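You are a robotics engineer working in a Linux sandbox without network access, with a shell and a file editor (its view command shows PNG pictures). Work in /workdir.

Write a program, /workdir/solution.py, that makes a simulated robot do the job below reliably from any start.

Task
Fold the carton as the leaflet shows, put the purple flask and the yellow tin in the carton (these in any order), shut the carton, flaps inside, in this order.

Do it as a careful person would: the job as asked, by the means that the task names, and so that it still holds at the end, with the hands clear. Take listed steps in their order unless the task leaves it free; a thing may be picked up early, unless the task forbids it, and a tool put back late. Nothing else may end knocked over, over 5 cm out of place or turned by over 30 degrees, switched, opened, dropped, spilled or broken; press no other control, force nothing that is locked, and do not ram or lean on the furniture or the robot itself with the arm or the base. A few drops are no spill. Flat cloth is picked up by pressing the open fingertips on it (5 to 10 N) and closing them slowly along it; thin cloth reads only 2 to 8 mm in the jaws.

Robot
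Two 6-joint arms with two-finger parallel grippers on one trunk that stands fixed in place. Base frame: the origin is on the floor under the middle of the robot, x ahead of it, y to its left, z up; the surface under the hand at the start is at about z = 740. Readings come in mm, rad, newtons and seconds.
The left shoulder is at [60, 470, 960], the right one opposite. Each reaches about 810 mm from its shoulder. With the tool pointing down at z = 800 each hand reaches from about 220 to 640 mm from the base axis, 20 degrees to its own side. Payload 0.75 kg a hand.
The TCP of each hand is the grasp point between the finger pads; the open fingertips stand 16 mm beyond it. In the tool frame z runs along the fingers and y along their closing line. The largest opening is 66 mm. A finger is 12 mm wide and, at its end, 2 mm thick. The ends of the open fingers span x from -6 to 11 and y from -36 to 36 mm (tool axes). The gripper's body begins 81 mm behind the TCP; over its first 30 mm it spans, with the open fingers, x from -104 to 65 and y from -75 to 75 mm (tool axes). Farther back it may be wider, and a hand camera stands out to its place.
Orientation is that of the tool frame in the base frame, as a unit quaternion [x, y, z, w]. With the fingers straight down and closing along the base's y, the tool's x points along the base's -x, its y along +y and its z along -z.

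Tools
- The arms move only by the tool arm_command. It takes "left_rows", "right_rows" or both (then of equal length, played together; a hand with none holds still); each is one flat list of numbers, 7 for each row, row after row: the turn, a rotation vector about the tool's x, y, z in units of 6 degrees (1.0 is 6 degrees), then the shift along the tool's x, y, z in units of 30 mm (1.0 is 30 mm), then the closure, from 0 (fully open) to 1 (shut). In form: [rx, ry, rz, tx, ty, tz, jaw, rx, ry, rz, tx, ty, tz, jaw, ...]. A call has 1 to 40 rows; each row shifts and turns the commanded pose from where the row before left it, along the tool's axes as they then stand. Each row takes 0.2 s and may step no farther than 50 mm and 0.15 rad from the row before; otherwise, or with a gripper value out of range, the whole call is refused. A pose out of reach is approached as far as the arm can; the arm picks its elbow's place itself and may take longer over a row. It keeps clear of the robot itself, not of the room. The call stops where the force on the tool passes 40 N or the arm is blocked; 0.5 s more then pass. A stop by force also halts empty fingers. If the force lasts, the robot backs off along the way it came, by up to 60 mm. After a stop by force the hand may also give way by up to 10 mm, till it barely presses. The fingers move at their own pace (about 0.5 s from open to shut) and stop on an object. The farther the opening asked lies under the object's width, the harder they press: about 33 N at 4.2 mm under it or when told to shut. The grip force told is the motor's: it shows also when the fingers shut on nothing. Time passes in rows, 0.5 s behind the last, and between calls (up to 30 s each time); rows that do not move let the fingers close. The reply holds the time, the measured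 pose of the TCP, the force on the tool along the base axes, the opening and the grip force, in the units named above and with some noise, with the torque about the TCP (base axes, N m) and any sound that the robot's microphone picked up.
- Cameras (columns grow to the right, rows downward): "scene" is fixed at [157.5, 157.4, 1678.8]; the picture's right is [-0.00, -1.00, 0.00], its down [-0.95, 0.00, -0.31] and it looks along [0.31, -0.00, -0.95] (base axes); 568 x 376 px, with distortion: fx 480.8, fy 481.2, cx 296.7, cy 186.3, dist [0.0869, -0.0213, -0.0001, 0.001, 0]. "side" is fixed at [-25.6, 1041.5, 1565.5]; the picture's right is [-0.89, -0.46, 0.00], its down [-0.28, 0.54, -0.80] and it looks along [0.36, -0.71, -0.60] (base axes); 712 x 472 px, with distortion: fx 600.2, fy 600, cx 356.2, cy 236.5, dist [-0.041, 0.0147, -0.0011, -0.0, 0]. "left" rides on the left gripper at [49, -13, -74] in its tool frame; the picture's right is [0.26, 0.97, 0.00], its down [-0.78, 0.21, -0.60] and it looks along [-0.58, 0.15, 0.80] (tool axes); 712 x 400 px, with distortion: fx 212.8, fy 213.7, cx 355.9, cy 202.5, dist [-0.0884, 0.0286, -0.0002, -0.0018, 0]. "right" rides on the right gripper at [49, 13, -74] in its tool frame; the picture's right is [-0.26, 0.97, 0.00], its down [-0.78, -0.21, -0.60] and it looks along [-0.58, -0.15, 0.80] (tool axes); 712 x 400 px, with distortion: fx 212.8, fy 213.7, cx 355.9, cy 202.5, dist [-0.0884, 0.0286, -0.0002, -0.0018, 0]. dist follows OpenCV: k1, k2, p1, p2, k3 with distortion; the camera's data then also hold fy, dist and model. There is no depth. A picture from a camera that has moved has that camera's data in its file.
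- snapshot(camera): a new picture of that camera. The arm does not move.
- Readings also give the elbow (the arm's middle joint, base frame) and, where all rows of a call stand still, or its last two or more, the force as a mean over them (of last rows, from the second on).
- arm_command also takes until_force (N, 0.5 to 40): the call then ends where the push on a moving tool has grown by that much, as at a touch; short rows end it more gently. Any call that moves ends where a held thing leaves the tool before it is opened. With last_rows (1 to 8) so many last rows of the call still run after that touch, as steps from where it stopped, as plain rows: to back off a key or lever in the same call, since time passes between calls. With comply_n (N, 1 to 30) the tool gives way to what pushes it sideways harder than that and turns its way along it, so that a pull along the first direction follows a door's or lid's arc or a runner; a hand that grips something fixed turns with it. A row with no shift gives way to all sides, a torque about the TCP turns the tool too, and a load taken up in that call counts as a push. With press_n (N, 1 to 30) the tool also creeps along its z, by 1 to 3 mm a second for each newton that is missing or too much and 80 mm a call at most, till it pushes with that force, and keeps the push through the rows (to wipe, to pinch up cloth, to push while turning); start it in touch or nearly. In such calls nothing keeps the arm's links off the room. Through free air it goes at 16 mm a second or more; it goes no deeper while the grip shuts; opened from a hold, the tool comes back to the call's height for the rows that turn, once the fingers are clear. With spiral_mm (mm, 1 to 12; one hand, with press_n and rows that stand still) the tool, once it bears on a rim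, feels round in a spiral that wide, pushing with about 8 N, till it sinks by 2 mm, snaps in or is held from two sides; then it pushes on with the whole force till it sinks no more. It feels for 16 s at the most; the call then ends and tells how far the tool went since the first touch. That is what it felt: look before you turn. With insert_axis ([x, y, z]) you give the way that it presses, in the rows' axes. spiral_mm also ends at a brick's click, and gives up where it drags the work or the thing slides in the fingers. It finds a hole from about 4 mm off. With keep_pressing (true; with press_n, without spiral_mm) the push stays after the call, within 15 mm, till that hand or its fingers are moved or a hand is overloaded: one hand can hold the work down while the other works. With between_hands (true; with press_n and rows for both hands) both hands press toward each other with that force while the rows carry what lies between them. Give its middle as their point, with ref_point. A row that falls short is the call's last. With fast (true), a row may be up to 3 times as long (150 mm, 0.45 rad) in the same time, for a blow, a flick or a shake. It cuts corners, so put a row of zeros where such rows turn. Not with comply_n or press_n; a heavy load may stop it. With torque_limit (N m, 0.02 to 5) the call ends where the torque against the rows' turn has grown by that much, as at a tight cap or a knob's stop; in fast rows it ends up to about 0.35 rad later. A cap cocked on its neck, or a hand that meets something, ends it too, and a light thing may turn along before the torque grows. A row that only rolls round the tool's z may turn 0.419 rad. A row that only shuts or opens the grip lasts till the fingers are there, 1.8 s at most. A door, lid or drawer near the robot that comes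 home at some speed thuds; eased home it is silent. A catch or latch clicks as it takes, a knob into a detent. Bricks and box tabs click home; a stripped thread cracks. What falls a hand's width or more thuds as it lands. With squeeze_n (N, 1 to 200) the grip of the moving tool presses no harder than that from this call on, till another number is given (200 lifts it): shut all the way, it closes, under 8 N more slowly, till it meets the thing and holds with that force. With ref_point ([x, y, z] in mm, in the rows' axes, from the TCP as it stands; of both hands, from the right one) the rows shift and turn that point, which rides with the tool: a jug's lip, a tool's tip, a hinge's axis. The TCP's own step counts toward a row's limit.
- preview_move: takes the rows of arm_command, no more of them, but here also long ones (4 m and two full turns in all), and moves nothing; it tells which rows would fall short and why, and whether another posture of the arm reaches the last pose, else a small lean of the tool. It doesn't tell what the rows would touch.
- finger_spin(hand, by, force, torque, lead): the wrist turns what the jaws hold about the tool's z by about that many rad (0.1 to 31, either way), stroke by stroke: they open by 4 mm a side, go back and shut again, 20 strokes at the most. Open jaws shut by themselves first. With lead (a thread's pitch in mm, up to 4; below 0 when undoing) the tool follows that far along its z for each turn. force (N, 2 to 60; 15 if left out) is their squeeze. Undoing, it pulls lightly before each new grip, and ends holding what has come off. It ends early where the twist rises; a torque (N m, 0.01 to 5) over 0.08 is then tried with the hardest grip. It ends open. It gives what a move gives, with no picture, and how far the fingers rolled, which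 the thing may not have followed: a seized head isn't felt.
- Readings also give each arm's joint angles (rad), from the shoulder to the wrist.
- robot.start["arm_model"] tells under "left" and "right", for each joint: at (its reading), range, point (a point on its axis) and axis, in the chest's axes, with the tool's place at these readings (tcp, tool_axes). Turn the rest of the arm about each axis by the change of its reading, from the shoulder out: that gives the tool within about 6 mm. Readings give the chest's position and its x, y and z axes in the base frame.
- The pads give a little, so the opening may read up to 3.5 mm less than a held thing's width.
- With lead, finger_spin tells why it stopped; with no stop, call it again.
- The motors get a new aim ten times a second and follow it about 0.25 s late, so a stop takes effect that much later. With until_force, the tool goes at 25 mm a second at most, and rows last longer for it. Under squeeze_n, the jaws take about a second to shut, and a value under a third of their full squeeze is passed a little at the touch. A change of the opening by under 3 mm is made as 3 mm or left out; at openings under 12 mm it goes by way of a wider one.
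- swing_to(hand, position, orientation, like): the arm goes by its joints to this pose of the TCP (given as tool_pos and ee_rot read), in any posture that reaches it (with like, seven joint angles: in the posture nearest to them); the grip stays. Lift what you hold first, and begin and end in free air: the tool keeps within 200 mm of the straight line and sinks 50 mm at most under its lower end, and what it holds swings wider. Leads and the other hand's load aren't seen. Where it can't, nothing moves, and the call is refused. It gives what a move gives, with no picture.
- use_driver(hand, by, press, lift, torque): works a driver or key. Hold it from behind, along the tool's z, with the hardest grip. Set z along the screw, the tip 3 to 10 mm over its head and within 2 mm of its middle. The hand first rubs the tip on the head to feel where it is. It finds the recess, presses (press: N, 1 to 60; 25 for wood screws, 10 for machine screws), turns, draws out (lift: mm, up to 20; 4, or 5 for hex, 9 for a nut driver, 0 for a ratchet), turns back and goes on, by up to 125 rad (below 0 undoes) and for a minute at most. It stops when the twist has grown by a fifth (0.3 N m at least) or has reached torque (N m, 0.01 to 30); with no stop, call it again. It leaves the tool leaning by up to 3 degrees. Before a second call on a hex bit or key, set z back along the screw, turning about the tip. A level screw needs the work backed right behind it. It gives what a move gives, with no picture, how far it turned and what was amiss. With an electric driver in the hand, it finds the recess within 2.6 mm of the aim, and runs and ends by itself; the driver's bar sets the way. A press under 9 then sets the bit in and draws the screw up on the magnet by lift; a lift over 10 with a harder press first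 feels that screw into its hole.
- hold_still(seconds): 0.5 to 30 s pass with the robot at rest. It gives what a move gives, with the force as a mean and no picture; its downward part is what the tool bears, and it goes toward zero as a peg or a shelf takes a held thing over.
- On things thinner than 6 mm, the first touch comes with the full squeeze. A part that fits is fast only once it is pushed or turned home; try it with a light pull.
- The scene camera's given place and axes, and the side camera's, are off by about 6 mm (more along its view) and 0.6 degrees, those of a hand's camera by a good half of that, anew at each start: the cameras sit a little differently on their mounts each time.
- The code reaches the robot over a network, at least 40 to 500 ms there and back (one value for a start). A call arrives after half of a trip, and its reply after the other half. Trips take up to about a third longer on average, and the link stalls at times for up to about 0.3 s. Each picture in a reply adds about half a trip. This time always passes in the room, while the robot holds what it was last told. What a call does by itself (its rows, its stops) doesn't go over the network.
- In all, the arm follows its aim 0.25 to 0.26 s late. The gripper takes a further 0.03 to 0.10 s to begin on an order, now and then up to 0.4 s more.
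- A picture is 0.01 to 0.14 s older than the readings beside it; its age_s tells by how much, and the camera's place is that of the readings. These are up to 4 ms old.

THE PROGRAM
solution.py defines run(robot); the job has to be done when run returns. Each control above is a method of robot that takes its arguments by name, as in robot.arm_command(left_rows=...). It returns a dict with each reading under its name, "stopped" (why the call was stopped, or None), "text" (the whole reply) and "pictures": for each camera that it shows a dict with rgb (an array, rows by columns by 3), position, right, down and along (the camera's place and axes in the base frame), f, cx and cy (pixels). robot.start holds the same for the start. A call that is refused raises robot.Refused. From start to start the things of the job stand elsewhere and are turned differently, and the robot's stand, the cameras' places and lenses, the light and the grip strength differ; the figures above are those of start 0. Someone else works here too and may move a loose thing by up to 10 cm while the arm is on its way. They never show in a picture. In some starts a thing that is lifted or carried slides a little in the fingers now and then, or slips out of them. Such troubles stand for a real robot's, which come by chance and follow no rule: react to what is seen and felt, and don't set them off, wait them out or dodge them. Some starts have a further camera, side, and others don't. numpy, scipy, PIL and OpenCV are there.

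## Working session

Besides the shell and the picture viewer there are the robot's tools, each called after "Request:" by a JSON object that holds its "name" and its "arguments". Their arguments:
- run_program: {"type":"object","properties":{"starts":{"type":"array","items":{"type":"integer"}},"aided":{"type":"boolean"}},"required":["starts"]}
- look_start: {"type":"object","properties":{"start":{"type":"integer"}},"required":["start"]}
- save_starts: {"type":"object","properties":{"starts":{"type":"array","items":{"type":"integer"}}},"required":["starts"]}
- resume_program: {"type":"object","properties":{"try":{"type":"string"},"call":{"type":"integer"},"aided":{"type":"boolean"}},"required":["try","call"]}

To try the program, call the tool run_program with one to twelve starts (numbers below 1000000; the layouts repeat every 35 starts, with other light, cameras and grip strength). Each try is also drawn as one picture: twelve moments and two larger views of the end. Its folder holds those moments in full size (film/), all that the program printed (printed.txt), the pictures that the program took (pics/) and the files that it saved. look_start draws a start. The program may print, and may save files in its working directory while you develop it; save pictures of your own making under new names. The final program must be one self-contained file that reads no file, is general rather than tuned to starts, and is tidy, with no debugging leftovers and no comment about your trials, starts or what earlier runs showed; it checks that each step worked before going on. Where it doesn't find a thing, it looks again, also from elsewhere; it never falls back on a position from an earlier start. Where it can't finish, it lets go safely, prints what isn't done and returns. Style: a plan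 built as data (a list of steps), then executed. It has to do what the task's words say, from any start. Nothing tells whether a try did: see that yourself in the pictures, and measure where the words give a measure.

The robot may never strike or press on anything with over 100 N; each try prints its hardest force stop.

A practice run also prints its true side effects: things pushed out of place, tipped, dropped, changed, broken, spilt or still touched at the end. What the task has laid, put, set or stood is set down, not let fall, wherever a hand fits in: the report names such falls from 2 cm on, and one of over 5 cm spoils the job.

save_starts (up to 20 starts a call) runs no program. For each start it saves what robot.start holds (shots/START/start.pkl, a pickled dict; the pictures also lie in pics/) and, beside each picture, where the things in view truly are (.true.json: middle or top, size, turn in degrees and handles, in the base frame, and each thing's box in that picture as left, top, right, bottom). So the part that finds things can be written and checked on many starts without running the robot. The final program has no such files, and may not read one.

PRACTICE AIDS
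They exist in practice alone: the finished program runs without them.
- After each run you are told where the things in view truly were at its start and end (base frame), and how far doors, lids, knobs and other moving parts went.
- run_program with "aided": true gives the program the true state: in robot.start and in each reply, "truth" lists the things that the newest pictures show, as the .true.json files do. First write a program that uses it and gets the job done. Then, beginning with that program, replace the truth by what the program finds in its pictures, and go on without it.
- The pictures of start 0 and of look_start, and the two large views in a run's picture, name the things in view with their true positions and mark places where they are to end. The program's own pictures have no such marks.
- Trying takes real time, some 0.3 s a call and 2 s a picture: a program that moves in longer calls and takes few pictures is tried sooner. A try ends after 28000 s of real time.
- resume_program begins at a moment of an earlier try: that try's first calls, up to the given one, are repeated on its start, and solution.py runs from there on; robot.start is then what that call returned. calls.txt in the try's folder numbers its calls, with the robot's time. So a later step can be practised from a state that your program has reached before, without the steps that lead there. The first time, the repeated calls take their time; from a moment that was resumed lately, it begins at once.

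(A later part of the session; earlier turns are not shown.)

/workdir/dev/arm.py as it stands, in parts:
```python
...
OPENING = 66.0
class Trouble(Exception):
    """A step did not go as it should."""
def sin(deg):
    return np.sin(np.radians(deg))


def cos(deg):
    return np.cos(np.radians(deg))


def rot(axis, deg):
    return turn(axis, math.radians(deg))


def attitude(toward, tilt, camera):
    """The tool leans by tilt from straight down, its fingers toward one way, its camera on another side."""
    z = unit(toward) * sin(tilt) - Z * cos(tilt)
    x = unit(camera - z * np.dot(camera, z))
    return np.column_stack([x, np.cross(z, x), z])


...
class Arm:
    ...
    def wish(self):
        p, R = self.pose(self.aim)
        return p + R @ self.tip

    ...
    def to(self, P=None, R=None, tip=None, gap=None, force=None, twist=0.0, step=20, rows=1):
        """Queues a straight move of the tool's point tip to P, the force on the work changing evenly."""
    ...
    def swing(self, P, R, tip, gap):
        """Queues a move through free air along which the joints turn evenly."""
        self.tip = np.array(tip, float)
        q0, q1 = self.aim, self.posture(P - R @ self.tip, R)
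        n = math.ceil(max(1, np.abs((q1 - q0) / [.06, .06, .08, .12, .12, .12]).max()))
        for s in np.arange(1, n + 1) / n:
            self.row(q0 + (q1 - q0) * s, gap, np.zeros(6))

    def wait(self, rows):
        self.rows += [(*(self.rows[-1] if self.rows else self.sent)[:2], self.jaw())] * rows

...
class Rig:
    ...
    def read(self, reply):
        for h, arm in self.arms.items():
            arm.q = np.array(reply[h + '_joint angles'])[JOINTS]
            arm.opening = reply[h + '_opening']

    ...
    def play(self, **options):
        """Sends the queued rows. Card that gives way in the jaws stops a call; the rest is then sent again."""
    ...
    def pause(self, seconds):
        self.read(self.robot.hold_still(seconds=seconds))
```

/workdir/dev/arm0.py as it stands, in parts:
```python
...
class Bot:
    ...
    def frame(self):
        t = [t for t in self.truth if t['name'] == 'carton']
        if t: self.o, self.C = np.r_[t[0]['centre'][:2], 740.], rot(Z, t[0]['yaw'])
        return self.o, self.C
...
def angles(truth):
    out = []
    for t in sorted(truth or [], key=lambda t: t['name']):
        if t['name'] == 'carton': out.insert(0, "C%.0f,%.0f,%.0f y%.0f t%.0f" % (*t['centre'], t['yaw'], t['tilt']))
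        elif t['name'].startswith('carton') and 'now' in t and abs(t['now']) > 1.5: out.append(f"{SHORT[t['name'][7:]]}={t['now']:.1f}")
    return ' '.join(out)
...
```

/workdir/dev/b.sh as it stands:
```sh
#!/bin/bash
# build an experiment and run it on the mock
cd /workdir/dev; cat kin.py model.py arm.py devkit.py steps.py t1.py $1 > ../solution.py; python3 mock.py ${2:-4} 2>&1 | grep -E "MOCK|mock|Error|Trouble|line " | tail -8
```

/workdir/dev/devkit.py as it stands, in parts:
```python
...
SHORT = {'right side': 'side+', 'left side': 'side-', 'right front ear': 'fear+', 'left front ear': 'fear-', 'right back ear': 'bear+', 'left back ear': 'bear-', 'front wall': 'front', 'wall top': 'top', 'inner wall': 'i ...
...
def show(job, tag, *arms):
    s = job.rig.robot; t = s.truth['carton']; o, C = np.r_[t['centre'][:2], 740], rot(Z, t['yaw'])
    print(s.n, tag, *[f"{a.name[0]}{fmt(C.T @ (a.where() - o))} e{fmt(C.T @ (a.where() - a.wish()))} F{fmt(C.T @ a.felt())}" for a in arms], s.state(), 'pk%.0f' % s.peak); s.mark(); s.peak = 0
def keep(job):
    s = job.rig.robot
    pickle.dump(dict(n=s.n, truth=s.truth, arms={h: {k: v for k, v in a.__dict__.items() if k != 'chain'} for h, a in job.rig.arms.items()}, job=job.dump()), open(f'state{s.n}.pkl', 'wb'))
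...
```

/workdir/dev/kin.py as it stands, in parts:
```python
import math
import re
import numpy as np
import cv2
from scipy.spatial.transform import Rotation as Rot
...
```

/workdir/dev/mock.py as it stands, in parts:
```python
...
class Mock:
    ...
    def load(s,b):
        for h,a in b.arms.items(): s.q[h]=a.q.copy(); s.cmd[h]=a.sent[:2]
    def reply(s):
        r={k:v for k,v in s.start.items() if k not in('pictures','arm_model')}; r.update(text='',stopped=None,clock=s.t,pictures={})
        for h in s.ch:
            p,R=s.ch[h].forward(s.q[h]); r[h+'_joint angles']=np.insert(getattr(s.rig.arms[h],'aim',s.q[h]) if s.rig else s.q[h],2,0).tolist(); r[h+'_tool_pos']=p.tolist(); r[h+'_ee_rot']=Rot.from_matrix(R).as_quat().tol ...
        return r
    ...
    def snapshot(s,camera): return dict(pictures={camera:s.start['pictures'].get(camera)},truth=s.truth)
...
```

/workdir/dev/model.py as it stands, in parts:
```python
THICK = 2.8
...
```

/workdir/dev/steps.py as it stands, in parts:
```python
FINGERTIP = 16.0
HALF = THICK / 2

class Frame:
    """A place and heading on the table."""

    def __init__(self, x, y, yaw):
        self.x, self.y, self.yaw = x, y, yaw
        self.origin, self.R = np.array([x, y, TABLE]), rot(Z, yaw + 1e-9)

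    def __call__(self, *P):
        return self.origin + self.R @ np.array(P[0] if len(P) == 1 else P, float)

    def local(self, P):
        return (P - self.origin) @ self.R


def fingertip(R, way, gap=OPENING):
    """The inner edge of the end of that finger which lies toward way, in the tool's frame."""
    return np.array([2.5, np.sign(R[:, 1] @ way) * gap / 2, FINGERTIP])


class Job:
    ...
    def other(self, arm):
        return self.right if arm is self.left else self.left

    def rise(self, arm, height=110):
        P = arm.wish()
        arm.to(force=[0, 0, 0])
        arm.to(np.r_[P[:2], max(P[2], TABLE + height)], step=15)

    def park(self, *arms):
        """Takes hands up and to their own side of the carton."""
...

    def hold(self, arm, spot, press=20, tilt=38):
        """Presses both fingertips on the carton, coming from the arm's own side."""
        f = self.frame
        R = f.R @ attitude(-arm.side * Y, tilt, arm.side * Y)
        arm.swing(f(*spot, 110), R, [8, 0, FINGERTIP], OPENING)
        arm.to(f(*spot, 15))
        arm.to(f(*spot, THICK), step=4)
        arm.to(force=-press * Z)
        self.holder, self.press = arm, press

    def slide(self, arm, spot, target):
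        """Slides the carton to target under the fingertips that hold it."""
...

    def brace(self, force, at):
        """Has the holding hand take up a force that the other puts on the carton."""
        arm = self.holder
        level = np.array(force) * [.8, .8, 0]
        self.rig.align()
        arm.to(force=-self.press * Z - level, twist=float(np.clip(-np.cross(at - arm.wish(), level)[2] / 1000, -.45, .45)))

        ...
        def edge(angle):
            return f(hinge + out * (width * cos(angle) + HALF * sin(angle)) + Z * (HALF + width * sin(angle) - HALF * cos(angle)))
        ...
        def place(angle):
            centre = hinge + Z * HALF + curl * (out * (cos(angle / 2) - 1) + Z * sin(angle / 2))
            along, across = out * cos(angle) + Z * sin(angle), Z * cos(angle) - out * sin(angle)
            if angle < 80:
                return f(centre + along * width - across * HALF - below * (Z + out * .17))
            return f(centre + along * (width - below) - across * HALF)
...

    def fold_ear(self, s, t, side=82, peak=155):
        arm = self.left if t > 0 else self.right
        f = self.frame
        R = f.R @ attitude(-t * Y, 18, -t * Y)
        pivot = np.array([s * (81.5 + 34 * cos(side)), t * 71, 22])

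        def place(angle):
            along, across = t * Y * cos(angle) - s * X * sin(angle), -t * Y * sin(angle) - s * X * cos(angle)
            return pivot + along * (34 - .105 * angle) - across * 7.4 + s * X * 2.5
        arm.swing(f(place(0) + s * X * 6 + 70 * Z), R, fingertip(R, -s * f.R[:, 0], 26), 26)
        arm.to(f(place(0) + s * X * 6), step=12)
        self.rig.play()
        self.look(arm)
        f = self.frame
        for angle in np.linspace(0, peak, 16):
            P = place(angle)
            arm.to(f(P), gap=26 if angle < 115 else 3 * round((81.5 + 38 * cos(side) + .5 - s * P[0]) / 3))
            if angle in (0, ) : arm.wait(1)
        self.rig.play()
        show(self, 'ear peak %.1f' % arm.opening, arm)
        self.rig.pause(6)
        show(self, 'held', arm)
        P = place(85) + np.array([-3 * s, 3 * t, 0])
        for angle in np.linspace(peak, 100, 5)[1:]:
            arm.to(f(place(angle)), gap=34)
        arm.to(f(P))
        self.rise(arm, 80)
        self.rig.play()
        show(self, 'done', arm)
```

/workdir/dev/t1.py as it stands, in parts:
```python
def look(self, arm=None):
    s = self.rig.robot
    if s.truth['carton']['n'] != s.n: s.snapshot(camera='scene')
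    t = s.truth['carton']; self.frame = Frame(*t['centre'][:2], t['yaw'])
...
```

```bash
cd /workdir/dev; python3 - <<'E'
s=open('steps.py').read()
a=s.index("    def brace(self"); b=s.index("    def fold_ear(self")
s=s[:a]+'''    def rolled(self, c, angle, camera, extra=0.0):
        """The hand with its inner fingertip on the card and its outer one at the edge of the lifted panel."""
        behind = 63 - c.width
        v = np.array([behind + c.width * cos(angle), c.width * sin(angle) - THICK])
        R = self.frame.R @ attitude(c.out, math.degrees(math.atan2(v[1], v[0])) + extra, camera)
        gap = np.linalg.norm(v)
        return self.frame(c.point - c.out * behind + Z * THICK), R, fingertip(R, -self.frame.R @ c.out, gap), gap

    def approach_edge(self, arm, c, camera):
        R = self.rolled(c, 0, camera, -1)[1]
        P = self.frame(c.point + c.out * (c.width + 5))
        arm.swing(P + 90 * Z, R, fingertip(R, self.frame.R @ c.out), OPENING)
        arm.to(P + 25 * Z)

    def prise(self, arm, c, camera, extra=0.0):
        """Lifts a flat panel a little: one finger pins the card, the other squeezes the edge and the hand rolls."""
        f, out = self.frame, self.frame.R @ c.out
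        R = self.rolled(c, 0, camera, extra - .8)[1]
        arm.to(f(c.point + c.out * (c.width + 5) + Z * 8), R, fingertip(R, out))
        arm.to(f(c.point + c.out * (c.width + 5)), step=4)
        arm.to(force=-4 * Z)
        arm.to(f(c.point + c.out * c.width), force=-4 * Z - 4 * out, step=2)
        arm.to(force=-20 * Z - 4 * out)
        for roll, arm.bite in ((-.8, 1), (.2, 5), (1.2, 9)):
            arm.to(*self.rolled(c, 0, camera, extra + roll))
            arm.wait(2)
        for angle in range(5, 31, 5):
            arm.to(*self.rolled(c, angle, camera, extra), rows=2)
        arm.wait(10)
        self.rig.play(squeeze_n=11)
        show(self, f'prised {arm.opening:.1f}/{arm.gap:.1f}', arm, self.holder)
        gripped = arm.opening > arm.gap - arm.bite + 1
        arm.bite = 0
        arm.to(gap=OPENING, force=-6 * Z, rows=3)
        R = f.R @ attitude(-c.out, 6, camera)
        arm.to(f(c.point + c.out * (c.width + 5) + Z * 16), force=[0, 0, 0], tip=fingertip(R, out))
        arm.to(f(c.point + c.out * (c.width + 6) + Z * 5), R)
        return gripped

    def sweep(self, arm, c, camera, angles, below, last=None):
        """Carries a raised panel through the angles with one fingertip, which starts that far below its edge."""
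        f = self.frame
        rising = angles[-1] > angles[0]
        for angle in np.linspace(*angles, int(abs(angles[1] - angles[0]) / 7) + 2):
            along, across = c.out * cos(angle) + Z * sin(angle), Z * cos(angle) - c.out * sin(angle)
            centre = c.point + Z * HALF + c.curl * (c.out * (cos(angle / 2) - 1) + Z * sin(angle / 2))
            depth = np.interp(angle, [45, 80], [below, max(below, 13)])
            finger = Z + c.out * .17 if angle < 80 else along
            R = f.R @ rot(np.cross(Z, camera), -np.interp(angle, [15, 70], [0, c.lean])) @ attitude(-c.out, 6, camera)
            grip = np.interp(angle, [10, 40, 75], [5, 4, 0]) * rising
            bend = c.stiff * angle / 100 if rising else 0
            arm.to(f(centre + along * c.width - across * HALF - depth * finger), R, fingertip(R, f.R @ c.out),
                   force=f.R @ (bend * across - grip * along), step=6)
        if last:
            arm.to(force=f.R @ across * last)

    def fold_up(self, arm, c, camera, peak, last=None):
        self.approach_edge(arm, c, camera)
        self.rig.play()
        self.look(arm)
        gripped = self.prise(arm, c, camera)
        self.rig.play(squeeze_n=200)
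        self.look(arm)
        show(self, f'released {gripped}', arm)
        if not gripped:
            raise Trouble(f'the finger slipped off')
        below = c.width * sin(10)
        arm.to(self.frame(c.point + c.out * (c.width + 4)), step=3)
        self.sweep(arm, c, camera, (10, peak), below, last)
        self.rig.play()
        show(self, 'peak', arm, self.holder)
        self.rig.pause(5)
        show(self, 'held', arm)
        self.sweep(arm, c, camera, (peak, .55 * peak), 13)
        arm.to(arm.wish() + self.frame.R @ c.out * 6)
        self.rise(arm, 70)
        self.rig.play()
        show(self, 'done', arm)

    def fold_side(self, s, arm, station):
        holder = self.other(arm)
        spot = (-20 * s, 25 * holder.side)
        self.hold(holder, spot)
        if station:
            self.slide(holder, spot, station)
        self.rig.play()
        self.look(holder)
        show(self, 'slid', holder)
        self.fold_up(arm, Crease(np.array([81.5 * s, 25 * arm.side, 0]), s * X, 38, 4.5, 15, 0), holder.side * Y, 143, 11)

'''+s[b:]
s=s.replace("class Frame:","Crease = namedtuple('Crease', 'point out width stiff lean curl')\n\n\nclass Frame:")
open('steps.py','w').write(s)
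s=open('kin.py').read().replace("import re\n","import re\nfrom collections import namedtuple\n"); open('kin.py','w').write(s)
E
cat > s1.py <<'E'
RESUME = None
def script(job, rig, s, L, R):
    job.fold_side(1, R, Frame(356, -62, 0)); job.park(L, R); rig.play(); s.snapshot(camera='scene'); keep(job)
    job.fold_side(-1, R, None); job.park(L, R); rig.play(); s.snapshot(camera='scene'); keep(job)
    job.hold(L, (0, 25)); rig.play(); job.look()
    job.fold_ear(1, -1); keep(job); job.fold_ear(-1, -1); job.park(L, R); rig.play(); s.snapshot(camera='scene'); keep(job)
E
./b.sh s1.py
```

```text
  File "/workdir/dev/mock.py", line 39, in <module>
    m=Mock(int(sys.argv[1])); runpy.run_path('/workdir/solution.py')['run'](m); print('mock time',m.t)
  File "/workdir/solution.py", line 548, in run
  File "/workdir/solution.py", line 553, in script
  File "/workdir/solution.py", line 496, in fold_side
  File "/workdir/solution.py", line 473, in fold_up
    raise Trouble(f'the finger slipped off')
<run_path>.Trouble: the finger slipped off
```

```bash
cd /workdir/dev; sed -i "s/r\[h+'_opening'\]=66\*(1-s.jaw\[h\])/r[h+'_opening']=s.rig.arms[h].gap if s.rig else 66/" mock.py; ./b.sh s1.py
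```

```text
mock time 152.00000000000003
```

Request:
{"name": "run_program", "arguments": {"starts": [4], "aided": true}}

```text
start 4: the program ran to its end; ended at 149 s after 35 calls; force stops 0; side effects: none; picture: runs/024_start4/film.png
truly, at the start (base frame, mm): carton middle [344.0, -38.0, 741.0], turned 6.0 degrees; purple flask middle [524.0, 21.0, 753.0], turned 123.0 degrees; carton inside top [344.0, -36.0, 743.0], turned 6.0 degrees; yellow tin middle [525.0, -186.0, 753.0], turned -146.0 degrees; carton lid middle [324.0, 142.0, 741.0], turned to 0.0 degrees (shut 90.0, open 0.0); carton back wall middle [334.0, 55.0, 741.0], turned to -0.0 degrees (shut 90.0, open 0.0); carton right lid wing middle [414.0, 155.0, 741.0], turned to 0.0 degrees (shut 90.0, open 0.0); carton left lid wing middle [233.0, 135.0, 741.0], turned to 0.0 degrees (shut 90.0, open 0.0); carton right back ear middle [434.0, 65.0, 741.0], turned to 0.0 degrees (shut 90.0, open 0.0); carton lid flap middle [314.0, 225.0, 741.0], turned to 0.0 degrees (shut 90.0, open 0.0); carton inner wall middle [360.0, -175.0, 741.0], turned to 0.0 degrees (shut 90.0, open 0.0); carton left back ear middle [234.0, 43.0, 741.0], turned to 0.0 degrees (shut 90.0, open 0.0); carton wall top middle [357.0, -153.0, 741.0], turned to 0.0 degrees (shut 90.0, open 0.0); carton front wall middle [355.0, -130.0, 741.0], turned to -0.0 degrees (shut 90.0, open 0.0); carton left front ear middle [255.0, -143.0, 741.0], turned to 0.0 degrees (shut 90.0, open 0.0); battery cell middle [350.0, -372.0, 752.0], turned -90.0 degrees
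truly, at the end (base frame, mm): carton middle [350.0, -52.0, 741.0], turned 3.0 degrees; purple flask middle [524.0, 21.0, 753.0], turned 123.0 degrees; carton inside top [350.0, -51.0, 743.0], turned 3.0 degrees; yellow tin middle [525.0, -186.0, 753.0], turned -146.0 degrees; carton lid middle [342.0, 129.0, 742.0], turned to -0.1 degrees (shut 90.0, open 0.0); carton lid flap middle [338.0, 212.0, 742.0], turned to 0.0 degrees (shut 90.0, open 0.0); carton inner wall middle [356.0, -190.0, 742.0], turned to -0.0 degrees (shut 90.0, open 0.0); carton left lid wing middle [250.0, 127.0, 742.0], turned to -0.0 degrees (shut 90.0, open 0.0); battery cell middle [350.0, -372.0, 752.0], turned -90.0 degrees; carton wall top middle [355.0, -168.0, 742.0], turned to -0.0 degrees (shut 90.0, open 0.0); carton right lid wing middle [433.0, 135.0, 742.0], turned to 0.0 degrees (shut 90.0, open 0.0); carton left front ear middle [290.0, -125.0, 765.0], turned to 91.8 degrees (shut 90.0, open 0.0); carton front wall middle [354.0, -145.0, 742.0], turned to 0.2 degrees (shut 90.0, open 0.0); carton back wall middle [346.0, 41.0, 742.0], turned to 0.1 degrees (shut 90.0, open 0.0); carton left back ear middle [256.0, 36.0, 759.0], turned to -9.4 degrees (shut 90.0, open 0.0); large gear middle [225.0, -365.0, 752.0], turned 90.0 degrees
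truly, parts that move: carton lid turns from 90 (shut) to 0 (open) degrees: 0 at the start, -0.3 to 0 on the way, -0.1 at the end; carton back wall turns from 90 (shut) to 0 (open) degrees: -0 at the start, -0 to 0.3 on the way, 0.1 at the end; carton right lid wing turns from 90 (shut) to 0 (open) degrees: 0 at the start, 0 to 0 on the way, 0 at the end; carton left lid wing turns from 90 (shut) to 0 (open) degrees: 0 at the start, 0 to 0 on the way, -0 at the end; carton right back ear turns from 90 (shut) to 0 (open) degrees: 0 at the start, -36.9 to 0.3 on the way, -15.8 at the end; carton lid flap turns from 90 (shut) to 0 (open) degrees: 0 at the start, 0 to 0 on the way, 0 at the end; carton inner wall turns from 90 (shut) to 0 (open) degrees: 0 at the start, 0 to 0 on the way, -0 at the end; carton left back ear turns from 90 (shut) to 0 (open) degrees: 0 at the start, -24 to 0.2 on the way, -9.4 at the end
5 slid l(-19.2 22.4 3.0) e(-0.3 1.4 0.2) F(1.2 -3.8 -22.4) C356,-57,741 y3 t0  pk21
8 prised 53.0/60.1 r(63.5 -26.7 2.1) e(2.5 -3.6 -0.7) F(-6.0 -0.8 -15.5) l(-19.6 23.4 2.6) e(-4.4 1.8 -0.2) F(4.0 -7.5 -24.8) C352,-58,741 y2 t0 side+=26 pk27
9 released True r(130.2 -23.4 5.7) e(0.2 -1.5 0.7) F(-2.5 -1.6 3.7) C352,-58,741 y2 t0 side+=10 pk23
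10 peak r(58.8 -24.7 20.9) e(-3.6 0.3 3.3) F(-1.7 3.7 -15.1) l(-19.2 23.0 3.7) e(-4.0 1.5 0.9) F(4.0 -7.7 -25.4) C352,-58,741 y2 t0 side+=140 fear+=-10 bear+=-10 pk23
11 held r(55.6 -23.9 17.8) e(-6.8 1.1 0.2) F(-2.3 1.2 -11.3) C352,-58,741 y2 t0 side+=149 fear+=-37 bear+=-37 pk23
12 done r(95.7 -25.8 70.7) e(1.5 -0.8 0.7) F(0.5 1.4 -1.7) C352,-58,741 y2 t0 side+=86 fear+=-16 bear+=-16 pk24
15 slid l(20.4 23.6 3.0) e(0.4 -0.4 0.2) F(-1.1 2.4 -18.6) C352,-57,741 y2 t0  pk29
18 prised 54.5/60.1 r(-61.5 -28.9 2.1) e(-6.0 -2.8 -0.7) F(5.7 1.9 -19.3) l(21.3 24.6 3.1) e(0.3 1.6 0.3) F(-0.1 -0.8 -20.4) C351,-56,741 y2 t0 side-=28 pk28
19 released True r(-126.2 -25.3 5.6) e(-0.7 0.7 0.5) F(0.6 -0.0 -0.9) C352,-56,741 y2 t0 side-=10 pk22
20 peak r(-62.6 -22.0 18.6) e(0.2 1.9 1.1) F(5.9 -2.5 -7.5) l(20.7 24.4 2.9) e(0.4 1.7 0.1) F(-0.1 -1.1 -20.4) C352,-56,741 y3 t0 side-=141 fear-=-12 bear-=-12 pk22
21 held r(-60.8 -22.9 17.8) e(2.1 2.0 0.2) F(4.2 -3.4 -5.3) C352,-55,741 y3 t0 side-=144 fear-=-24 bear-=-24 pk22
22 done r(-95.2 -23.5 70.7) e(-0.6 0.8 0.7) F(1.0 0.8 -1.7) C352,-55,741 y3 t0 side-=84 fear-=-10 bear-=-10 pk22
27 ear peak 12.3 r(74.4 -59.4 20.9) e(-0.1 -1.4 -1.1) F(-0.9 -0.1 2.2) C351,-54,741 y3 t0 side+=82 fear+=158 pk27
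28 held r(75.7 -58.9 21.7) e(0.2 0.3 -0.3) F(-0.7 -0.5 1.5) C350,-53,741 y3 t0  pk22
29 done r(63.8 -85.4 81.2) e(1.4 -0.8 1.2) F(-0.2 1.2 -0.6) C350,-53,741 y3 t0 side+=78 fear+=93 pk23
31 ear peak 12.2 r(-75.0 -58.4 21.1) e(-0.5 -0.4 -0.9) F(-0.7 -1.6 2.6) C350,-53,741 y3 t0 fear-=157 pk23
32 held r(-75.4 -57.6 20.7) e(-0.9 0.5 -1.3) F(-0.8 -3.0 4.0) C350,-53,741 y3 t0  pk22
33 done r(-61.2 -84.1 80.5) e(0.2 -0.6 0.5) F(-0.4 0.4 0.1) C350,-53,741 y3 t0 side-=77 fear-=92 pk23
```

View /workdir/runs/024_start4/film.png

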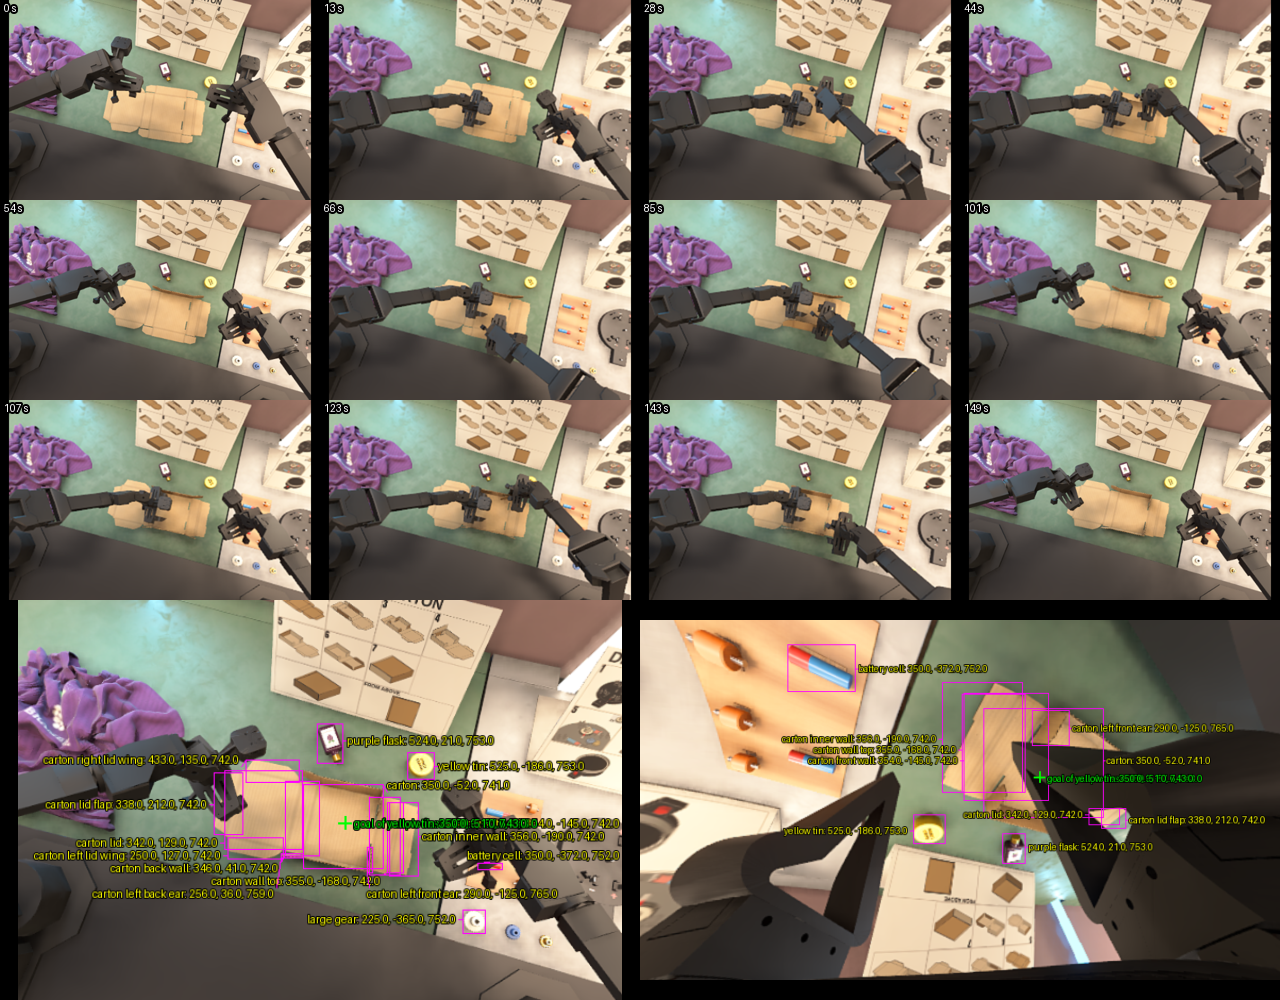

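```bash
cd /workdir; cat runs/024_start4/calls.txt | tr '\n' ';'; ls runs/024_start4 runs/024_start4/pics | head -60
```

```text
1 0.9 s swing_to;2 1.7 s swing_to;3 4.6 s arm_command;4 4.8 s snapshot;5 12.9 s arm_command;6 18.8 s arm_command;7 28.0 s arm_command;8 29.3 s arm_command;9 32.2 s arm_command;10 38.3 s arm_command;11 43.9 s hold_still;12 48.2 s arm_command;13 53.9 s arm_command;14 54.1 s snapshot;15 59.4 s arm_command;16 66.2 s arm_command;17 74.9 s arm_command;18 76.1 s arm_command;19 79.0 s arm_command;20 84.9 s arm_command;21 90.5 s hold_still;22 94.8 s arm_command;23 101.2 s arm_command;24 101.3 s snapshot;25 106.7 s arm_command;26 112.4 s arm_command;27 116.5 s arm_command;28 123.1 s hold_still;29 125.8 s arm_command;30 129.5 s arm_command;31 134.1 s arm_command;32 140.7 s hold_still;33 143.4 s arm_command;34 148.9 s arm_command;35 149.1 s snapshot;runs/024_start4:
calls.txt
film
film.png
log.pkl
pics
printed.txt
solution.py
state14.pkl
state24.pkl
state29.pkl
state35.pkl

runs/024_start4/pics:
000_left.json
000_left.png
000_right.json
000_right.png
000_scene.json
000_scene.png
000_side.json
000_side.png
004_scene.json
004_scene.png
020_scene.json
020_scene.png
036_scene.json
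036_scene.png
052_scene.json
052_scene.png
```

```bash
cd /workdir; cat > dev/hist.py <<'E'
import pickle,sys,glob
exec(open('/workdir/dev/devkit.py').read().split('class Spy')[0])
L=pickle.load(open(glob.glob(f'/workdir/runs/{int(sys.argv[1]):03d}_*')[0]+'/log.pkl','rb'))
for e in L:
    t={SHORT.get(x['name'][7:],x['name']):x for x in e['r'].get('truth') or []}
    print(e['n'],e['call'][:4],e['r'].get('clock',''),*[f"{k}={t[k]['now']:.1f}" for k in sys.argv[2:] if k in t])
E
python3 dev/hist.py 24 side+ side- fear+ bear+ | tail -26
```

```text
10 arm_ 38.3 side+=140.1 side-=0.1 fear+=-9.6 bear+=-9.5
11 hold 43.9 side+=148.8 side-=0.1 fear+=-37.0 bear+=-36.9
12 arm_ 48.2 side+=85.9 side-=0.1 fear+=-15.9 bear+=-15.9
13 arm_ 53.9 bear+=-15.9
14 snap  bear+=-15.9
15 arm_ 59.4 side+=85.9 side-=0.1 fear+=-15.9 bear+=-15.9
16 arm_ 66.2 side+=85.9 side-=0.2 fear+=-15.9 bear+=-15.9
17 arm_ 74.9 side+=85.9 side-=27.5 fear+=-15.9 bear+=-15.9
18 arm_ 76.1 side+=85.9 side-=27.5 fear+=-15.9 bear+=-15.8
19 arm_ 79.0 side+=85.9 side-=9.6 fear+=-15.9 bear+=-15.8
20 arm_ 84.9 side+=85.9 side-=140.8 fear+=-15.8 bear+=-15.8
21 hold 90.5 side+=85.9 side-=144.5 fear+=-15.8 bear+=-15.8
22 arm_ 94.8 side+=85.9 side-=84.1 fear+=-15.8 bear+=-15.8
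23 arm_ 101.2 bear+=-15.8
24 snap  bear+=-15.8
25 arm_ 106.7 side+=85.9 side-=84.1 fear+=-15.8 bear+=-15.8
26 arm_ 112.4 side+=85.9 side-=84.1 fear+=-15.8 bear+=-15.8
27 arm_ 116.5 side+=81.8 side-=84.1 fear+=157.6 bear+=-15.8
28 hold 123.1 side+=81.0 side-=84.0 fear+=158.8 bear+=-15.8
29 arm_ 125.8 side+=77.5 side-=84.0 fear+=93.4 bear+=-15.8
30 arm_ 129.5 side+=77.5 side-=84.0 fear+=93.4 bear+=-15.8
31 arm_ 134.1 side+=77.5 side-=83.2 fear+=93.4 bear+=-15.8
32 hold 140.7 side+=77.5 side-=83.3 fear+=93.4 bear+=-15.8
33 arm_ 143.4 side+=77.5 side-=76.7 fear+=93.4 bear+=-15.8
34 arm_ 148.9
35 snap 
```

```bash
cd /workdir/dev; python3 - <<'E'
s=open('steps.py').read()
s=s.replace("Crease = namedtuple('Crease', 'point out width stiff lean curl')\n",'''class Crease(namedtuple('Crease', 'point out width stiff curl')):
    """A point of a crease and the panel beyond it; stiff is the push at its edge per 100 degrees, curl a strip between."""

    def axes(self, angle):
        return self.out * cos(angle) + Z * sin(angle), Z * cos(angle) - self.out * sin(angle)

    def outside(self, angle, reach):
        """The point of the panel's outer face that far from the crease."""
        along, across = self.axes(angle)
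        return self.point + Z * HALF + self.curl * self.axes(angle / 2)[0] + along * reach - across * HALF
''')
a=s.index("    def rolled(self"); b=s.index("    def fold_ear(self")
s=s[:a]+'''    def rolled(self, c, angle, camera, extra=0.0):
        """The hand with its inner fingertip on the card and its outer one at the edge of the lifted panel."""
        pin = c.outside(0, c.width - 63) + Z * THICK
        v = c.outside(angle, c.width) - pin
        R = self.frame.R @ attitude(c.out, math.degrees(math.atan2(v[2], v @ c.out)) + extra, camera)
        gap = np.linalg.norm(v)
        return self.frame(pin), R, fingertip(R, -self.frame.R @ c.out, gap), gap

    def approach_edge(self, arm, c, camera):
        R = self.rolled(c, 0, camera, -1)[1]
        P = self.frame(c.outside(0, c.width + 5))
        arm.swing(P + 90 * Z, R, fingertip(R, self.frame.R @ c.out), OPENING)
        arm.to(P + 25 * Z)

    def prise(self, arm, c, camera, peak=30, extra=0.0):
        """Lifts a flat panel a little: one finger pins the card, the other squeezes the edge and the hand rolls."""
        f, out = self.frame, self.frame.R @ c.out
        R = self.rolled(c, 0, camera, extra - .8)[1]
        edge = f(c.outside(0, c.width))
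        arm.to(edge + 5 * out + 8 * Z, R, fingertip(R, out))
        arm.to(edge + 5 * out, step=4)
        arm.to(force=-4 * Z)
        arm.to(edge, force=-4 * Z - 4 * out, step=2)
        arm.to(force=-20 * Z - 4 * out)
        for roll, arm.bite in ((-.8, 1), (.2, 5), (1.2, 9)):
            arm.to(*self.rolled(c, 0, camera, extra + roll))
            arm.wait(2)
        for angle in range(6, peak + 1, 6):
            arm.to(*self.rolled(c, angle, camera, extra), rows=2)
        arm.wait(12)
        self.rig.play(squeeze_n=11)
        show(self, f'prised {arm.opening:.1f}/{arm.gap:.1f}', arm)
        gripped = arm.opening > arm.gap - arm.bite + 1
        arm.bite = 0
        arm.to(gap=OPENING, force=-6 * Z, rows=3)
        arm.to(edge + 5 * out + (4 + c.width * sin(peak)) * Z, force=[0, 0, 0], tip=fingertip(R, out))
        arm.to(edge + 6 * out + 8 * Z, R)
        self.rig.play(squeeze_n=200)
        return gripped

    def sweep(self, arm, c, hand, first, last):
        """Carries a raised panel from one angle to another with a fingertip that comes from under its edge."""
        f, rising = self.frame, last > first
        for angle in np.linspace(first, last, int(abs(last - first) / 7) + 2):
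            along, across = c.axes(angle)
            depth = np.interp(angle, [45, 80], [min(c.outside(first, c.width)[2], 13), 13])
            P = c.outside(angle, c.width) - depth * (Z + c.out * .17 if angle < 80 else along)
            force = c.stiff * angle / 100 * across - np.interp(angle, [10, 40, 75], [5, 4, 0]) * along
            arm.to(f(P), *hand(angle), force=f.R @ force * rising, step=6)

    def overbend(self, arm, c, hand, first, peak):
        """Bends a raised panel so far past its place, and so long, that it springs back to that place."""
        f = self.frame
        arm.to(f(c.outside(0, c.width + 6) + 8 * Z), *hand(first))
        arm.to(f(c.outside(0, c.width + 4) + Z), step=3)
        self.sweep(arm, c, hand, first, peak)
        self.rig.play()
        show(self, 'peak', arm, self.holder)
        self.rig.pause(5)
        show(self, 'held', arm)
        self.sweep(arm, c, hand, peak, .55 * peak)
        arm.to(arm.wish() + f.R @ c.out * 6)
        self.rise(arm, 70)
        self.rig.play()
        show(self, 'done', arm)

    def open_hand(self, c, camera):
        def hand(angle):
            R = self.frame.R @ rot(np.cross(camera, Z), np.interp(angle, [15, 70], [0, 15])) @ attitude(-c.out, 6, camera)
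            return R, fingertip(R, self.frame.R @ c.out), OPENING
        return hand

    def shut_hand(self, c, camera):
        def hand(angle):
            R = self.frame.R @ attitude(-c.out, np.interp(angle, [30, 100], [30, 40]), camera)
            return R, fingertip(R, -self.frame.R @ c.out, 6), 3
        return hand

    def lift(self, arm, c, camera, peak=30):
        self.approach_edge(arm, c, camera)
        self.rig.play()
        self.look(arm)
        gripped = self.prise(arm, c, camera, peak)
        self.look(arm)
        show(self, f'released {gripped}', arm)

    def fold_side(self, s, arm, station):
        holder = self.other(arm)
        spot = (-20 * s, 25 * holder.side)
        self.hold(holder, spot)
        if station:
            self.slide(holder, spot, station)
        self.rig.play()
        self.look(holder)
        show(self, 'slid', holder)
        c, camera = Crease(np.array([81.5 * s, 25 * arm.side, 0]), s * X, 38, 4.5, 0), holder.side * Y
        self.lift(arm, c, camera)
        self.overbend(arm, c, self.open_hand(c, camera), 10, 143)

    def curl_front(self):
        arm, c = self.right, Crease(np.array([0, -112, 0]), -Y, 35, 2.8, 7)
        self.lift(arm, c, -X, 48)
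        hand = self.shut_hand(c, -X)
        arm.to(self.frame(c.outside(0, c.width + 12) + 45 * Z))
        arm.to(self.frame(c.outside(0, c.width + 12) + 25 * Z), *hand(0))
        self.hold(self.left, (0, -83), tilt=42, gap=30)
        self.rig.play()
        self.look(arm)
        show(self, 'holding', self.left)
        self.overbend(arm, c, hand, 15, 150)

    def close_front(self):
        arm, f = self.right, self.frame
        wall = Crease(np.array([0, -74, 0]), -Y, 38, 4.5, 0)

        def hand(tilt, gap):
            R = f.R @ attitude(Y, tilt, -X)
            return R, fingertip(R, -f.R[:, 1], gap), gap
        arm.swing(f(0, -130, 70), *hand(40, OPENING))
        arm.to(f(0, -124, 10))
        arm.to(f(0, -120, 1), step=4)
        arm.to(f(0, -104, 1), force=f.R @ [0, 2, 0], step=4)
        self.rig.play()
        show(self, 'under', arm)
        for angle in range(20, 93, 8):
            depth = np.interp(angle, [20, 46], [12, 0])
            P = wall.outside(angle, np.interp(angle, [20, 46], [38, 26])) + depth * np.array([0, sin(44), -cos(44)])
            arm.to(f(P), force=f.R @ wall.axes(angle)[1] * angle / 15, step=5)
        self.rig.play()
        show(self, 'up', arm, self.left)
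        inner = Crease(np.array([0, 0, 0]), -Y, 35, 0, 7)
        for angle in range(90, 181, 10):
            _, v, h = inner.outside(angle, 26) - Z * HALF
            P = np.array([0, -74 + h, HALF + 38 - v])
            tilt = np.interp(angle, [90, 180], [40, 0])
            gap = (P[1] + 75.4) / cos(tilt)
            arm.to(f(0, -75.4, P[2] - gap * sin(tilt)), *hand(tilt, gap), force=f.R @ [0, np.interp(angle, [90, 180], [6, 3]), 0], rows=2)
            if angle % 30 == 0:
                self.rig.play()
                show(self, f'roll {angle} op{arm.opening:.1f}/{gap:.1f}', arm)
        arm.bite = 10
        arm.wait(6)
        self.rig.play()
        show(self, f'pinch op{arm.opening:.1f}', arm)
        arm.bite = 0
        arm.to(gap=30, force=[0, 0, 0], rows=3)
        arm.to(f(0, -85, 14))
        self.rise(arm, 70)
        self.rig.play()
        show(self, 'done', arm)

'''+s[b:]
s=s.replace("def hold(self, arm, spot, press=20, tilt=38):","def hold(self, arm, spot, press=20, tilt=38, gap=OPENING):").replace("[8, 0, FINGERTIP], OPENING)\n        arm.to(f(*spot, 15))","[8, 0, FINGERTIP], gap)\n        arm.to(f(*spot, 15))")
open('steps.py','w').write(s)
E
cat > s1.py <<'E'
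RESUME = (24, 35)
def script(job, rig, s, L, R):
    job.hold(R, (0, -5)); rig.play(); job.look()
    job.fold_ear(1, 1); job.fold_ear(-1, 1); job.park(L, R); rig.play(); s.snapshot(camera='scene'); keep(job)
    job.curl_front(); job.rise(L); job.hold(L, (0, 30)); rig.play(); s.snapshot(camera='scene'); keep(job); job.look()
    job.close_front(); job.park(L, R); rig.play(); s.snapshot(camera='scene'); show(job, 'end'); keep(job)
E
./b.sh s1.py
```

```text
mock time 117.60000000000001
```

Request:
{"name": "resume_program", "arguments": {"try": "024_start4", "call": 35, "aided": true}}

```text
start 4: the program ran to its end; ended at 268 s after 32 calls; force stops 0; side effects: none; picture: runs/025_start4/film.png
truly, at the start (base frame, mm): carton middle [344.0, -38.0, 741.0], turned 6.0 degrees; purple flask middle [524.0, 21.0, 753.0], turned 123.0 degrees; carton inside top [344.0, -36.0, 743.0], turned 6.0 degrees; yellow tin middle [525.0, -186.0, 753.0], turned -146.0 degrees; carton lid middle [324.0, 142.0, 741.0], turned to 0.0 degrees (shut 90.0, open 0.0); carton back wall middle [334.0, 55.0, 741.0], turned to -0.0 degrees (shut 90.0, open 0.0); carton right lid wing middle [414.0, 155.0, 741.0], turned to 0.0 degrees (shut 90.0, open 0.0); carton left lid wing middle [233.0, 135.0, 741.0], turned to 0.0 degrees (shut 90.0, open 0.0); carton right back ear middle [434.0, 65.0, 741.0], turned to 0.0 degrees (shut 90.0, open 0.0); carton lid flap middle [314.0, 225.0, 741.0], turned to 0.0 degrees (shut 90.0, open 0.0); carton inner wall middle [360.0, -175.0, 741.0], turned to 0.0 degrees (shut 90.0, open 0.0); carton left back ear middle [234.0, 43.0, 741.0], turned to 0.0 degrees (shut 90.0, open 0.0); carton wall top middle [357.0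, -153.0, 741.0], turned to 0.0 degrees (shut 90.0, open 0.0); carton front wall middle [355.0, -130.0, 741.0], turned to -0.0 degrees (shut 90.0, open 0.0); carton left front ear middle [255.0, -143.0, 741.0], turned to 0.0 degrees (shut 90.0, open 0.0); battery cell middle [350.0, -372.0, 752.0], turned -90.0 degrees
truly, at the end (base frame, mm): carton middle [350.0, -47.0, 741.0], turned 3.0 degrees; purple flask middle [524.0, 21.0, 753.0], turned 123.0 degrees; carton inside top [350.0, -45.0, 743.0], turned 3.0 degrees; yellow tin middle [525.0, -186.0, 753.0], turned -146.0 degrees; carton lid middle [341.0, 134.0, 742.0], turned to -0.2 degrees (shut 90.0, open 0.0); carton lid flap middle [336.0, 217.0, 742.0], turned to 0.0 degrees (shut 90.0, open 0.0); carton wall top middle [356.0, -144.0, 775.0], turned to 52.1 degrees (shut 90.0, open 0.0); carton inner wall middle [355.0, -125.0, 782.0], turned to 64.3 degrees (shut 90.0, open 0.0); carton left lid wing middle [250.0, 132.0, 742.0], turned to -0.0 degrees (shut 90.0, open 0.0); battery cell middle [350.0, -372.0, 752.0], turned -90.0 degrees; carton right lid wing middle [432.0, 141.0, 742.0], turned to -0.0 degrees (shut 90.0, open 0.0); carton front wall middle [355.0, -133.0, 757.0], turned to 51.4 degrees (shut 90.0, open 0.0); carton left front ear middle [294.0, -122.0, 763.0], turned to 87.1 degrees (shut 90.0, open 0.0); carton back wall middle [345.0, 46.0, 742.0], turned to 0.1 degrees (shut 90.0, open 0.0); carton left back ear middle [285.0, 23.0, 762.0], turned to 83.4 degrees (shut 90.0, open 0.0); carton right back ear middle [408.0, 30.0, 762.0], turned to 82.4 degrees (shut 90.0, open 0.0)
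truly, parts that move: carton lid turns from 90 (shut) to 0 (open) degrees: 0 at the start, -0.3 to 0 on the way, -0.2 at the end; carton back wall turns from 90 (shut) to 0 (open) degrees: -0 at the start, -0.5 to 1 on the way, 0.1 at the end; carton right lid wing turns from 90 (shut) to 0 (open) degrees: 0 at the start, 0 to 0 on the way, -0 at the end; carton left lid wing turns from 90 (shut) to 0 (open) degrees: 0 at the start, 0 to 0 on the way, -0 at the end; carton right back ear turns from 90 (shut) to 0 (open) degrees: 0 at the start, -36.9 to 152.9 on the way, 82.4 at the end; carton lid flap turns from 90 (shut) to 0 (open) degrees: 0 at the start, 0 to 0 on the way, 0 at the end; carton inner wall turns from 90 (shut) to 0 (open) degrees: 0 at the start, -1 to 122.2 on the way, 64.3 at the end; carton left back ear turns from 90 (shut) to 0 (open) degrees: 0 at the start, -24 to 150.2 on the way, 83.4 at the end
39 ear peak 12.5 l(75.3 62.2 21.9) e(0.8 2.9 -0.1) F(-0.1 -1.7 -0.0) C349,-53,741 y2 t0 side+=82 bear+=149 pk24
40 held l(75.2 59.9 22.5) e(0.7 0.6 0.5) F(-0.2 -0.6 0.1) C349,-53,741 y2 t0 bear+=153 pk23
41 done l(62.2 86.2 80.6) e(1.3 1.6 0.6) F(-0.8 -0.2 0.5) C349,-53,741 y2 t0 side+=78 bear+=88 pk22
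43 ear peak 12.3 l(-74.0 60.2 21.8) e(0.6 2.1 -0.2) F(0.9 -4.3 -3.2) C349,-53,741 y2 t0 side-=85 bear-=148 pk22
44 held l(-74.0 58.4 22.2) e(0.5 0.4 0.2) F(0.8 -3.0 -2.8) C349,-53,741 y2 t0 bear-=150 pk22
45 done l(-60.8 86.4 80.5) e(0.5 1.8 0.5) F(0.7 -3.3 -2.5) C349,-54,741 y2 t0 side-=78 bear-=88 pk22
50 prised 57.6/58.2 r(-3.1 -92.1 3.0) e(-1.5 -0.1 0.2) F(1.6 4.7 -22.3) C349,-52,742 y3 t0 top=32 inner=15 pk31
51 released True r(-3.3 -157.3 8.6) e(0.3 0.6 0.6) F(0.1 0.3 -1.5) C350,-55,742 y3 t0 top=13 pk13
52 holding l(-1.5 -82.7 3.3) e(-2.4 1.4 0.5) F(0.7 -0.6 -20.5) C349,-54,742 y3 t0  pk34
53 peak r(0.4 -96.4 19.8) e(-0.5 1.1 -0.5) F(-0.2 0.3 -1.8) l(-0.5 -83.1 3.2) e(-2.3 3.0 0.4) F(1.5 -3.4 -21.6) C348,-52,742 y3 t0 top=126 inner=10 pk24
54 held r(0.4 -94.8 19.0) e(-0.5 2.7 -1.4) F(-2.0 -3.5 1.4) C348,-52,742 y3 t0 top=130 inner=7 pk23
55 done r(1.1 -130.0 70.8) e(0.2 -0.5 0.7) F(-0.4 -0.1 0.9) C348,-52,742 y3 t0 top=75 pk24
58 under r(-0.1 -112.3 0.5) e(-0.1 -8.3 -0.5) F(5.5 14.6 -8.7) C349,-51,742 y3 t0 side+=82 side-=80 bear+=81 bear-=84 pk34
59 up r(0.1 -75.4 28.7) e(1.2 1.0 1.3) F(-1.2 4.7 0.9) l(0.4 28.8 4.1) e(1.6 3.7 1.3) F(2.1 -8.7 -25.5) C350,-49,742 y3 t0 fear+=106 fear-=108 front=92 top=66 pk26
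60 roll 90 op42.8/42.2 r(0.0 -74.8 22.7) e(1.2 3.5 4.1) F(-0.3 4.0 -1.5) C350,-48,741 y3 t0 fear+=119 fear-=111 bear+=84 pk25
61 roll 120 op37.4/34.3 r(0.7 -74.5 24.0) e(1.9 3.8 8.3) F(3.0 6.8 -11.4) C350,-48,741 y3 t0 side-=82 top=60 inner=29 pk26
62 roll 150 op31.2/23.0 r(1.0 -74.6 29.3) e(2.2 4.7 15.2) F(4.7 6.2 -17.6) C350,-47,741 y3 t0 fear+=112 fear-=108 top=43 inner=60 pk32
63 roll 180 op14.1/9.8 r(1.8 -75.7 28.8) e(3.0 3.7 15.4) F(4.4 7.0 -19.1) C350,-47,741 y3 t0 side+=85 side-=84 fear+=92 fear-=92 top=39 inner=113 pk25
64 pinch op8.2 r(1.2 -75.5 26.9) e(3.4 3.8 13.4) F(4.6 8.8 -19.0) C351,-47,741 y3 t0 side+=86 side-=86 bear+=81 top=54 inner=122 pk24
65 done r(-1.9 -87.6 71.0) e(0.3 1.3 1.0) F(0.8 0.8 -2.9) C351,-47,741 y3 t0 side-=84 fear+=88 fear-=87 front=52 top=52 inner=64 pk25
67 end C350,-47,741 y3 t0  pk15
```

```bash
cd /workdir/dev; python3 - <<'E'
s=open('steps.py').read()
s=s.replace("self.hold(self.left, (0, -83), tilt=42, gap=30)","self.hold(self.left, (0, -78), tilt=42, gap=30)").replace("self.overbend(arm, c, hand, 15, 150)","self.overbend(arm, c, hand, 15, 135)")
s=s.replace("arm.to(f(0, -104, 1), force","arm.to(f(0, -107, 1), force")
a=s.index("        inner = Crease(np.array([0, 0, 0])"); b=s.index("        arm.bite = 0\n        arm.to(gap=30")
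s=s[:a]+'''        inner = Crease(np.array([0, 0, 0]), -Y, 35, 0, 7)
        for angle in range(80, 161, 10):
            _, v, h = inner.outside(angle, 28) - Z * HALF
            P = np.array([0, -74 + h, HALF + 38 - v])
            tilt = np.interp(angle, [80, 170], [42, 0])
            gap = (P[1] + 75.4) / cos(tilt)
            arm.to(f(0, -75.4, P[2] - gap * sin(tilt)), *hand(tilt, gap), force=f.R @ [0, 5, -2], rows=2)
            if angle in (80, 100, 130, 160):
                self.rig.play(squeeze_n=14)
                show(self, f'roll {angle} op{arm.opening:.1f}/{gap:.1f}', arm)
        arm.to(f(0, -75.4, 9), *hand(-3, 20), force=f.R @ [0, 4, -5], rows=4)
        arm.wait(4)
        self.rig.play()
        show(self, f'deep op{arm.opening:.1f}', arm)
        arm.to(f(0, -77, 9), *hand(-6, 11), force=f.R @ [0, 2, -3], rows=3)
        arm.bite = 10
        arm.wait(6)
        self.rig.play()
        show(self, f'pinch op{arm.opening:.1f}', arm)
        arm.wait(6)
        self.rig.play(squeeze_n=200)
        show(self, f'hard op{arm.opening:.1f}', arm)
'''+s[b:]
a=s.index("    def fold_ear(self")
s=s[:a]+'''    def fold_ear(self, s, t, peak=153):
        arm = self.left if t > 0 else self.right
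        R = self.frame.R @ attitude(-t * Y, 18, -t * Y)

        def move(angle, wide=0):
            pivot = np.array([s * np.interp(angle, [90, 130], [86, 82]), t * 71, 22])
            along, across = t * Y * cos(angle) - s * X * sin(angle), -t * Y * sin(angle) - s * X * cos(angle)
            P = pivot + along * (34 - .105 * angle) - across * 7.4 + s * X * (2.5 + wide)
            gap = 26 if angle < 110 else 82.4 - s * P[0]
            return self.frame(P), R, fingertip(R, -s * self.frame.R[:, 0], gap), gap
        P, *hand = move(0, 12)
        arm.swing(P + 70 * Z, *hand)
        arm.to(P, step=12)
        self.rig.play()
        self.look(arm)
        for angle in np.linspace(0, peak, 16):
            arm.to(*move(angle))
        self.rig.play()
        show(self, 'ear peak %.1f' % arm.opening, arm)
        self.rig.pause(5)
        for angle in (140, 125, 112, 112, 95, 85):
            arm.to(*move(angle))
        self.rise(arm, 80)
        self.rig.play()
        show(self, 'done', arm)
'''
open('steps.py','w').write(s)
E
cat > s1.py <<'E'
RESUME = (24, 24)
def script(job, rig, s, L, R):
    job.hold(R, (0, -5)); rig.play(); job.look()
    job.fold_ear(1, 1); job.fold_ear(-1, 1); job.park(R); rig.play()
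    job.hold(L, (0, 5), gap=54); rig.play(); job.look()
    job.fold_ear(1, -1); job.fold_ear(-1, -1); job.park(L, R); rig.play(); s.snapshot(camera='scene'); keep(job)
    job.curl_front(); job.rise(L); job.hold(L, (0, 15), gap=50); rig.play(); s.snapshot(camera='scene'); keep(job); job.look()
    job.close_front(); job.park(L, R); rig.play(); s.snapshot(camera='scene'); show(job, 'end'); keep(job)
E
./b.sh s1.py
```

```text
mock time 168.2
```

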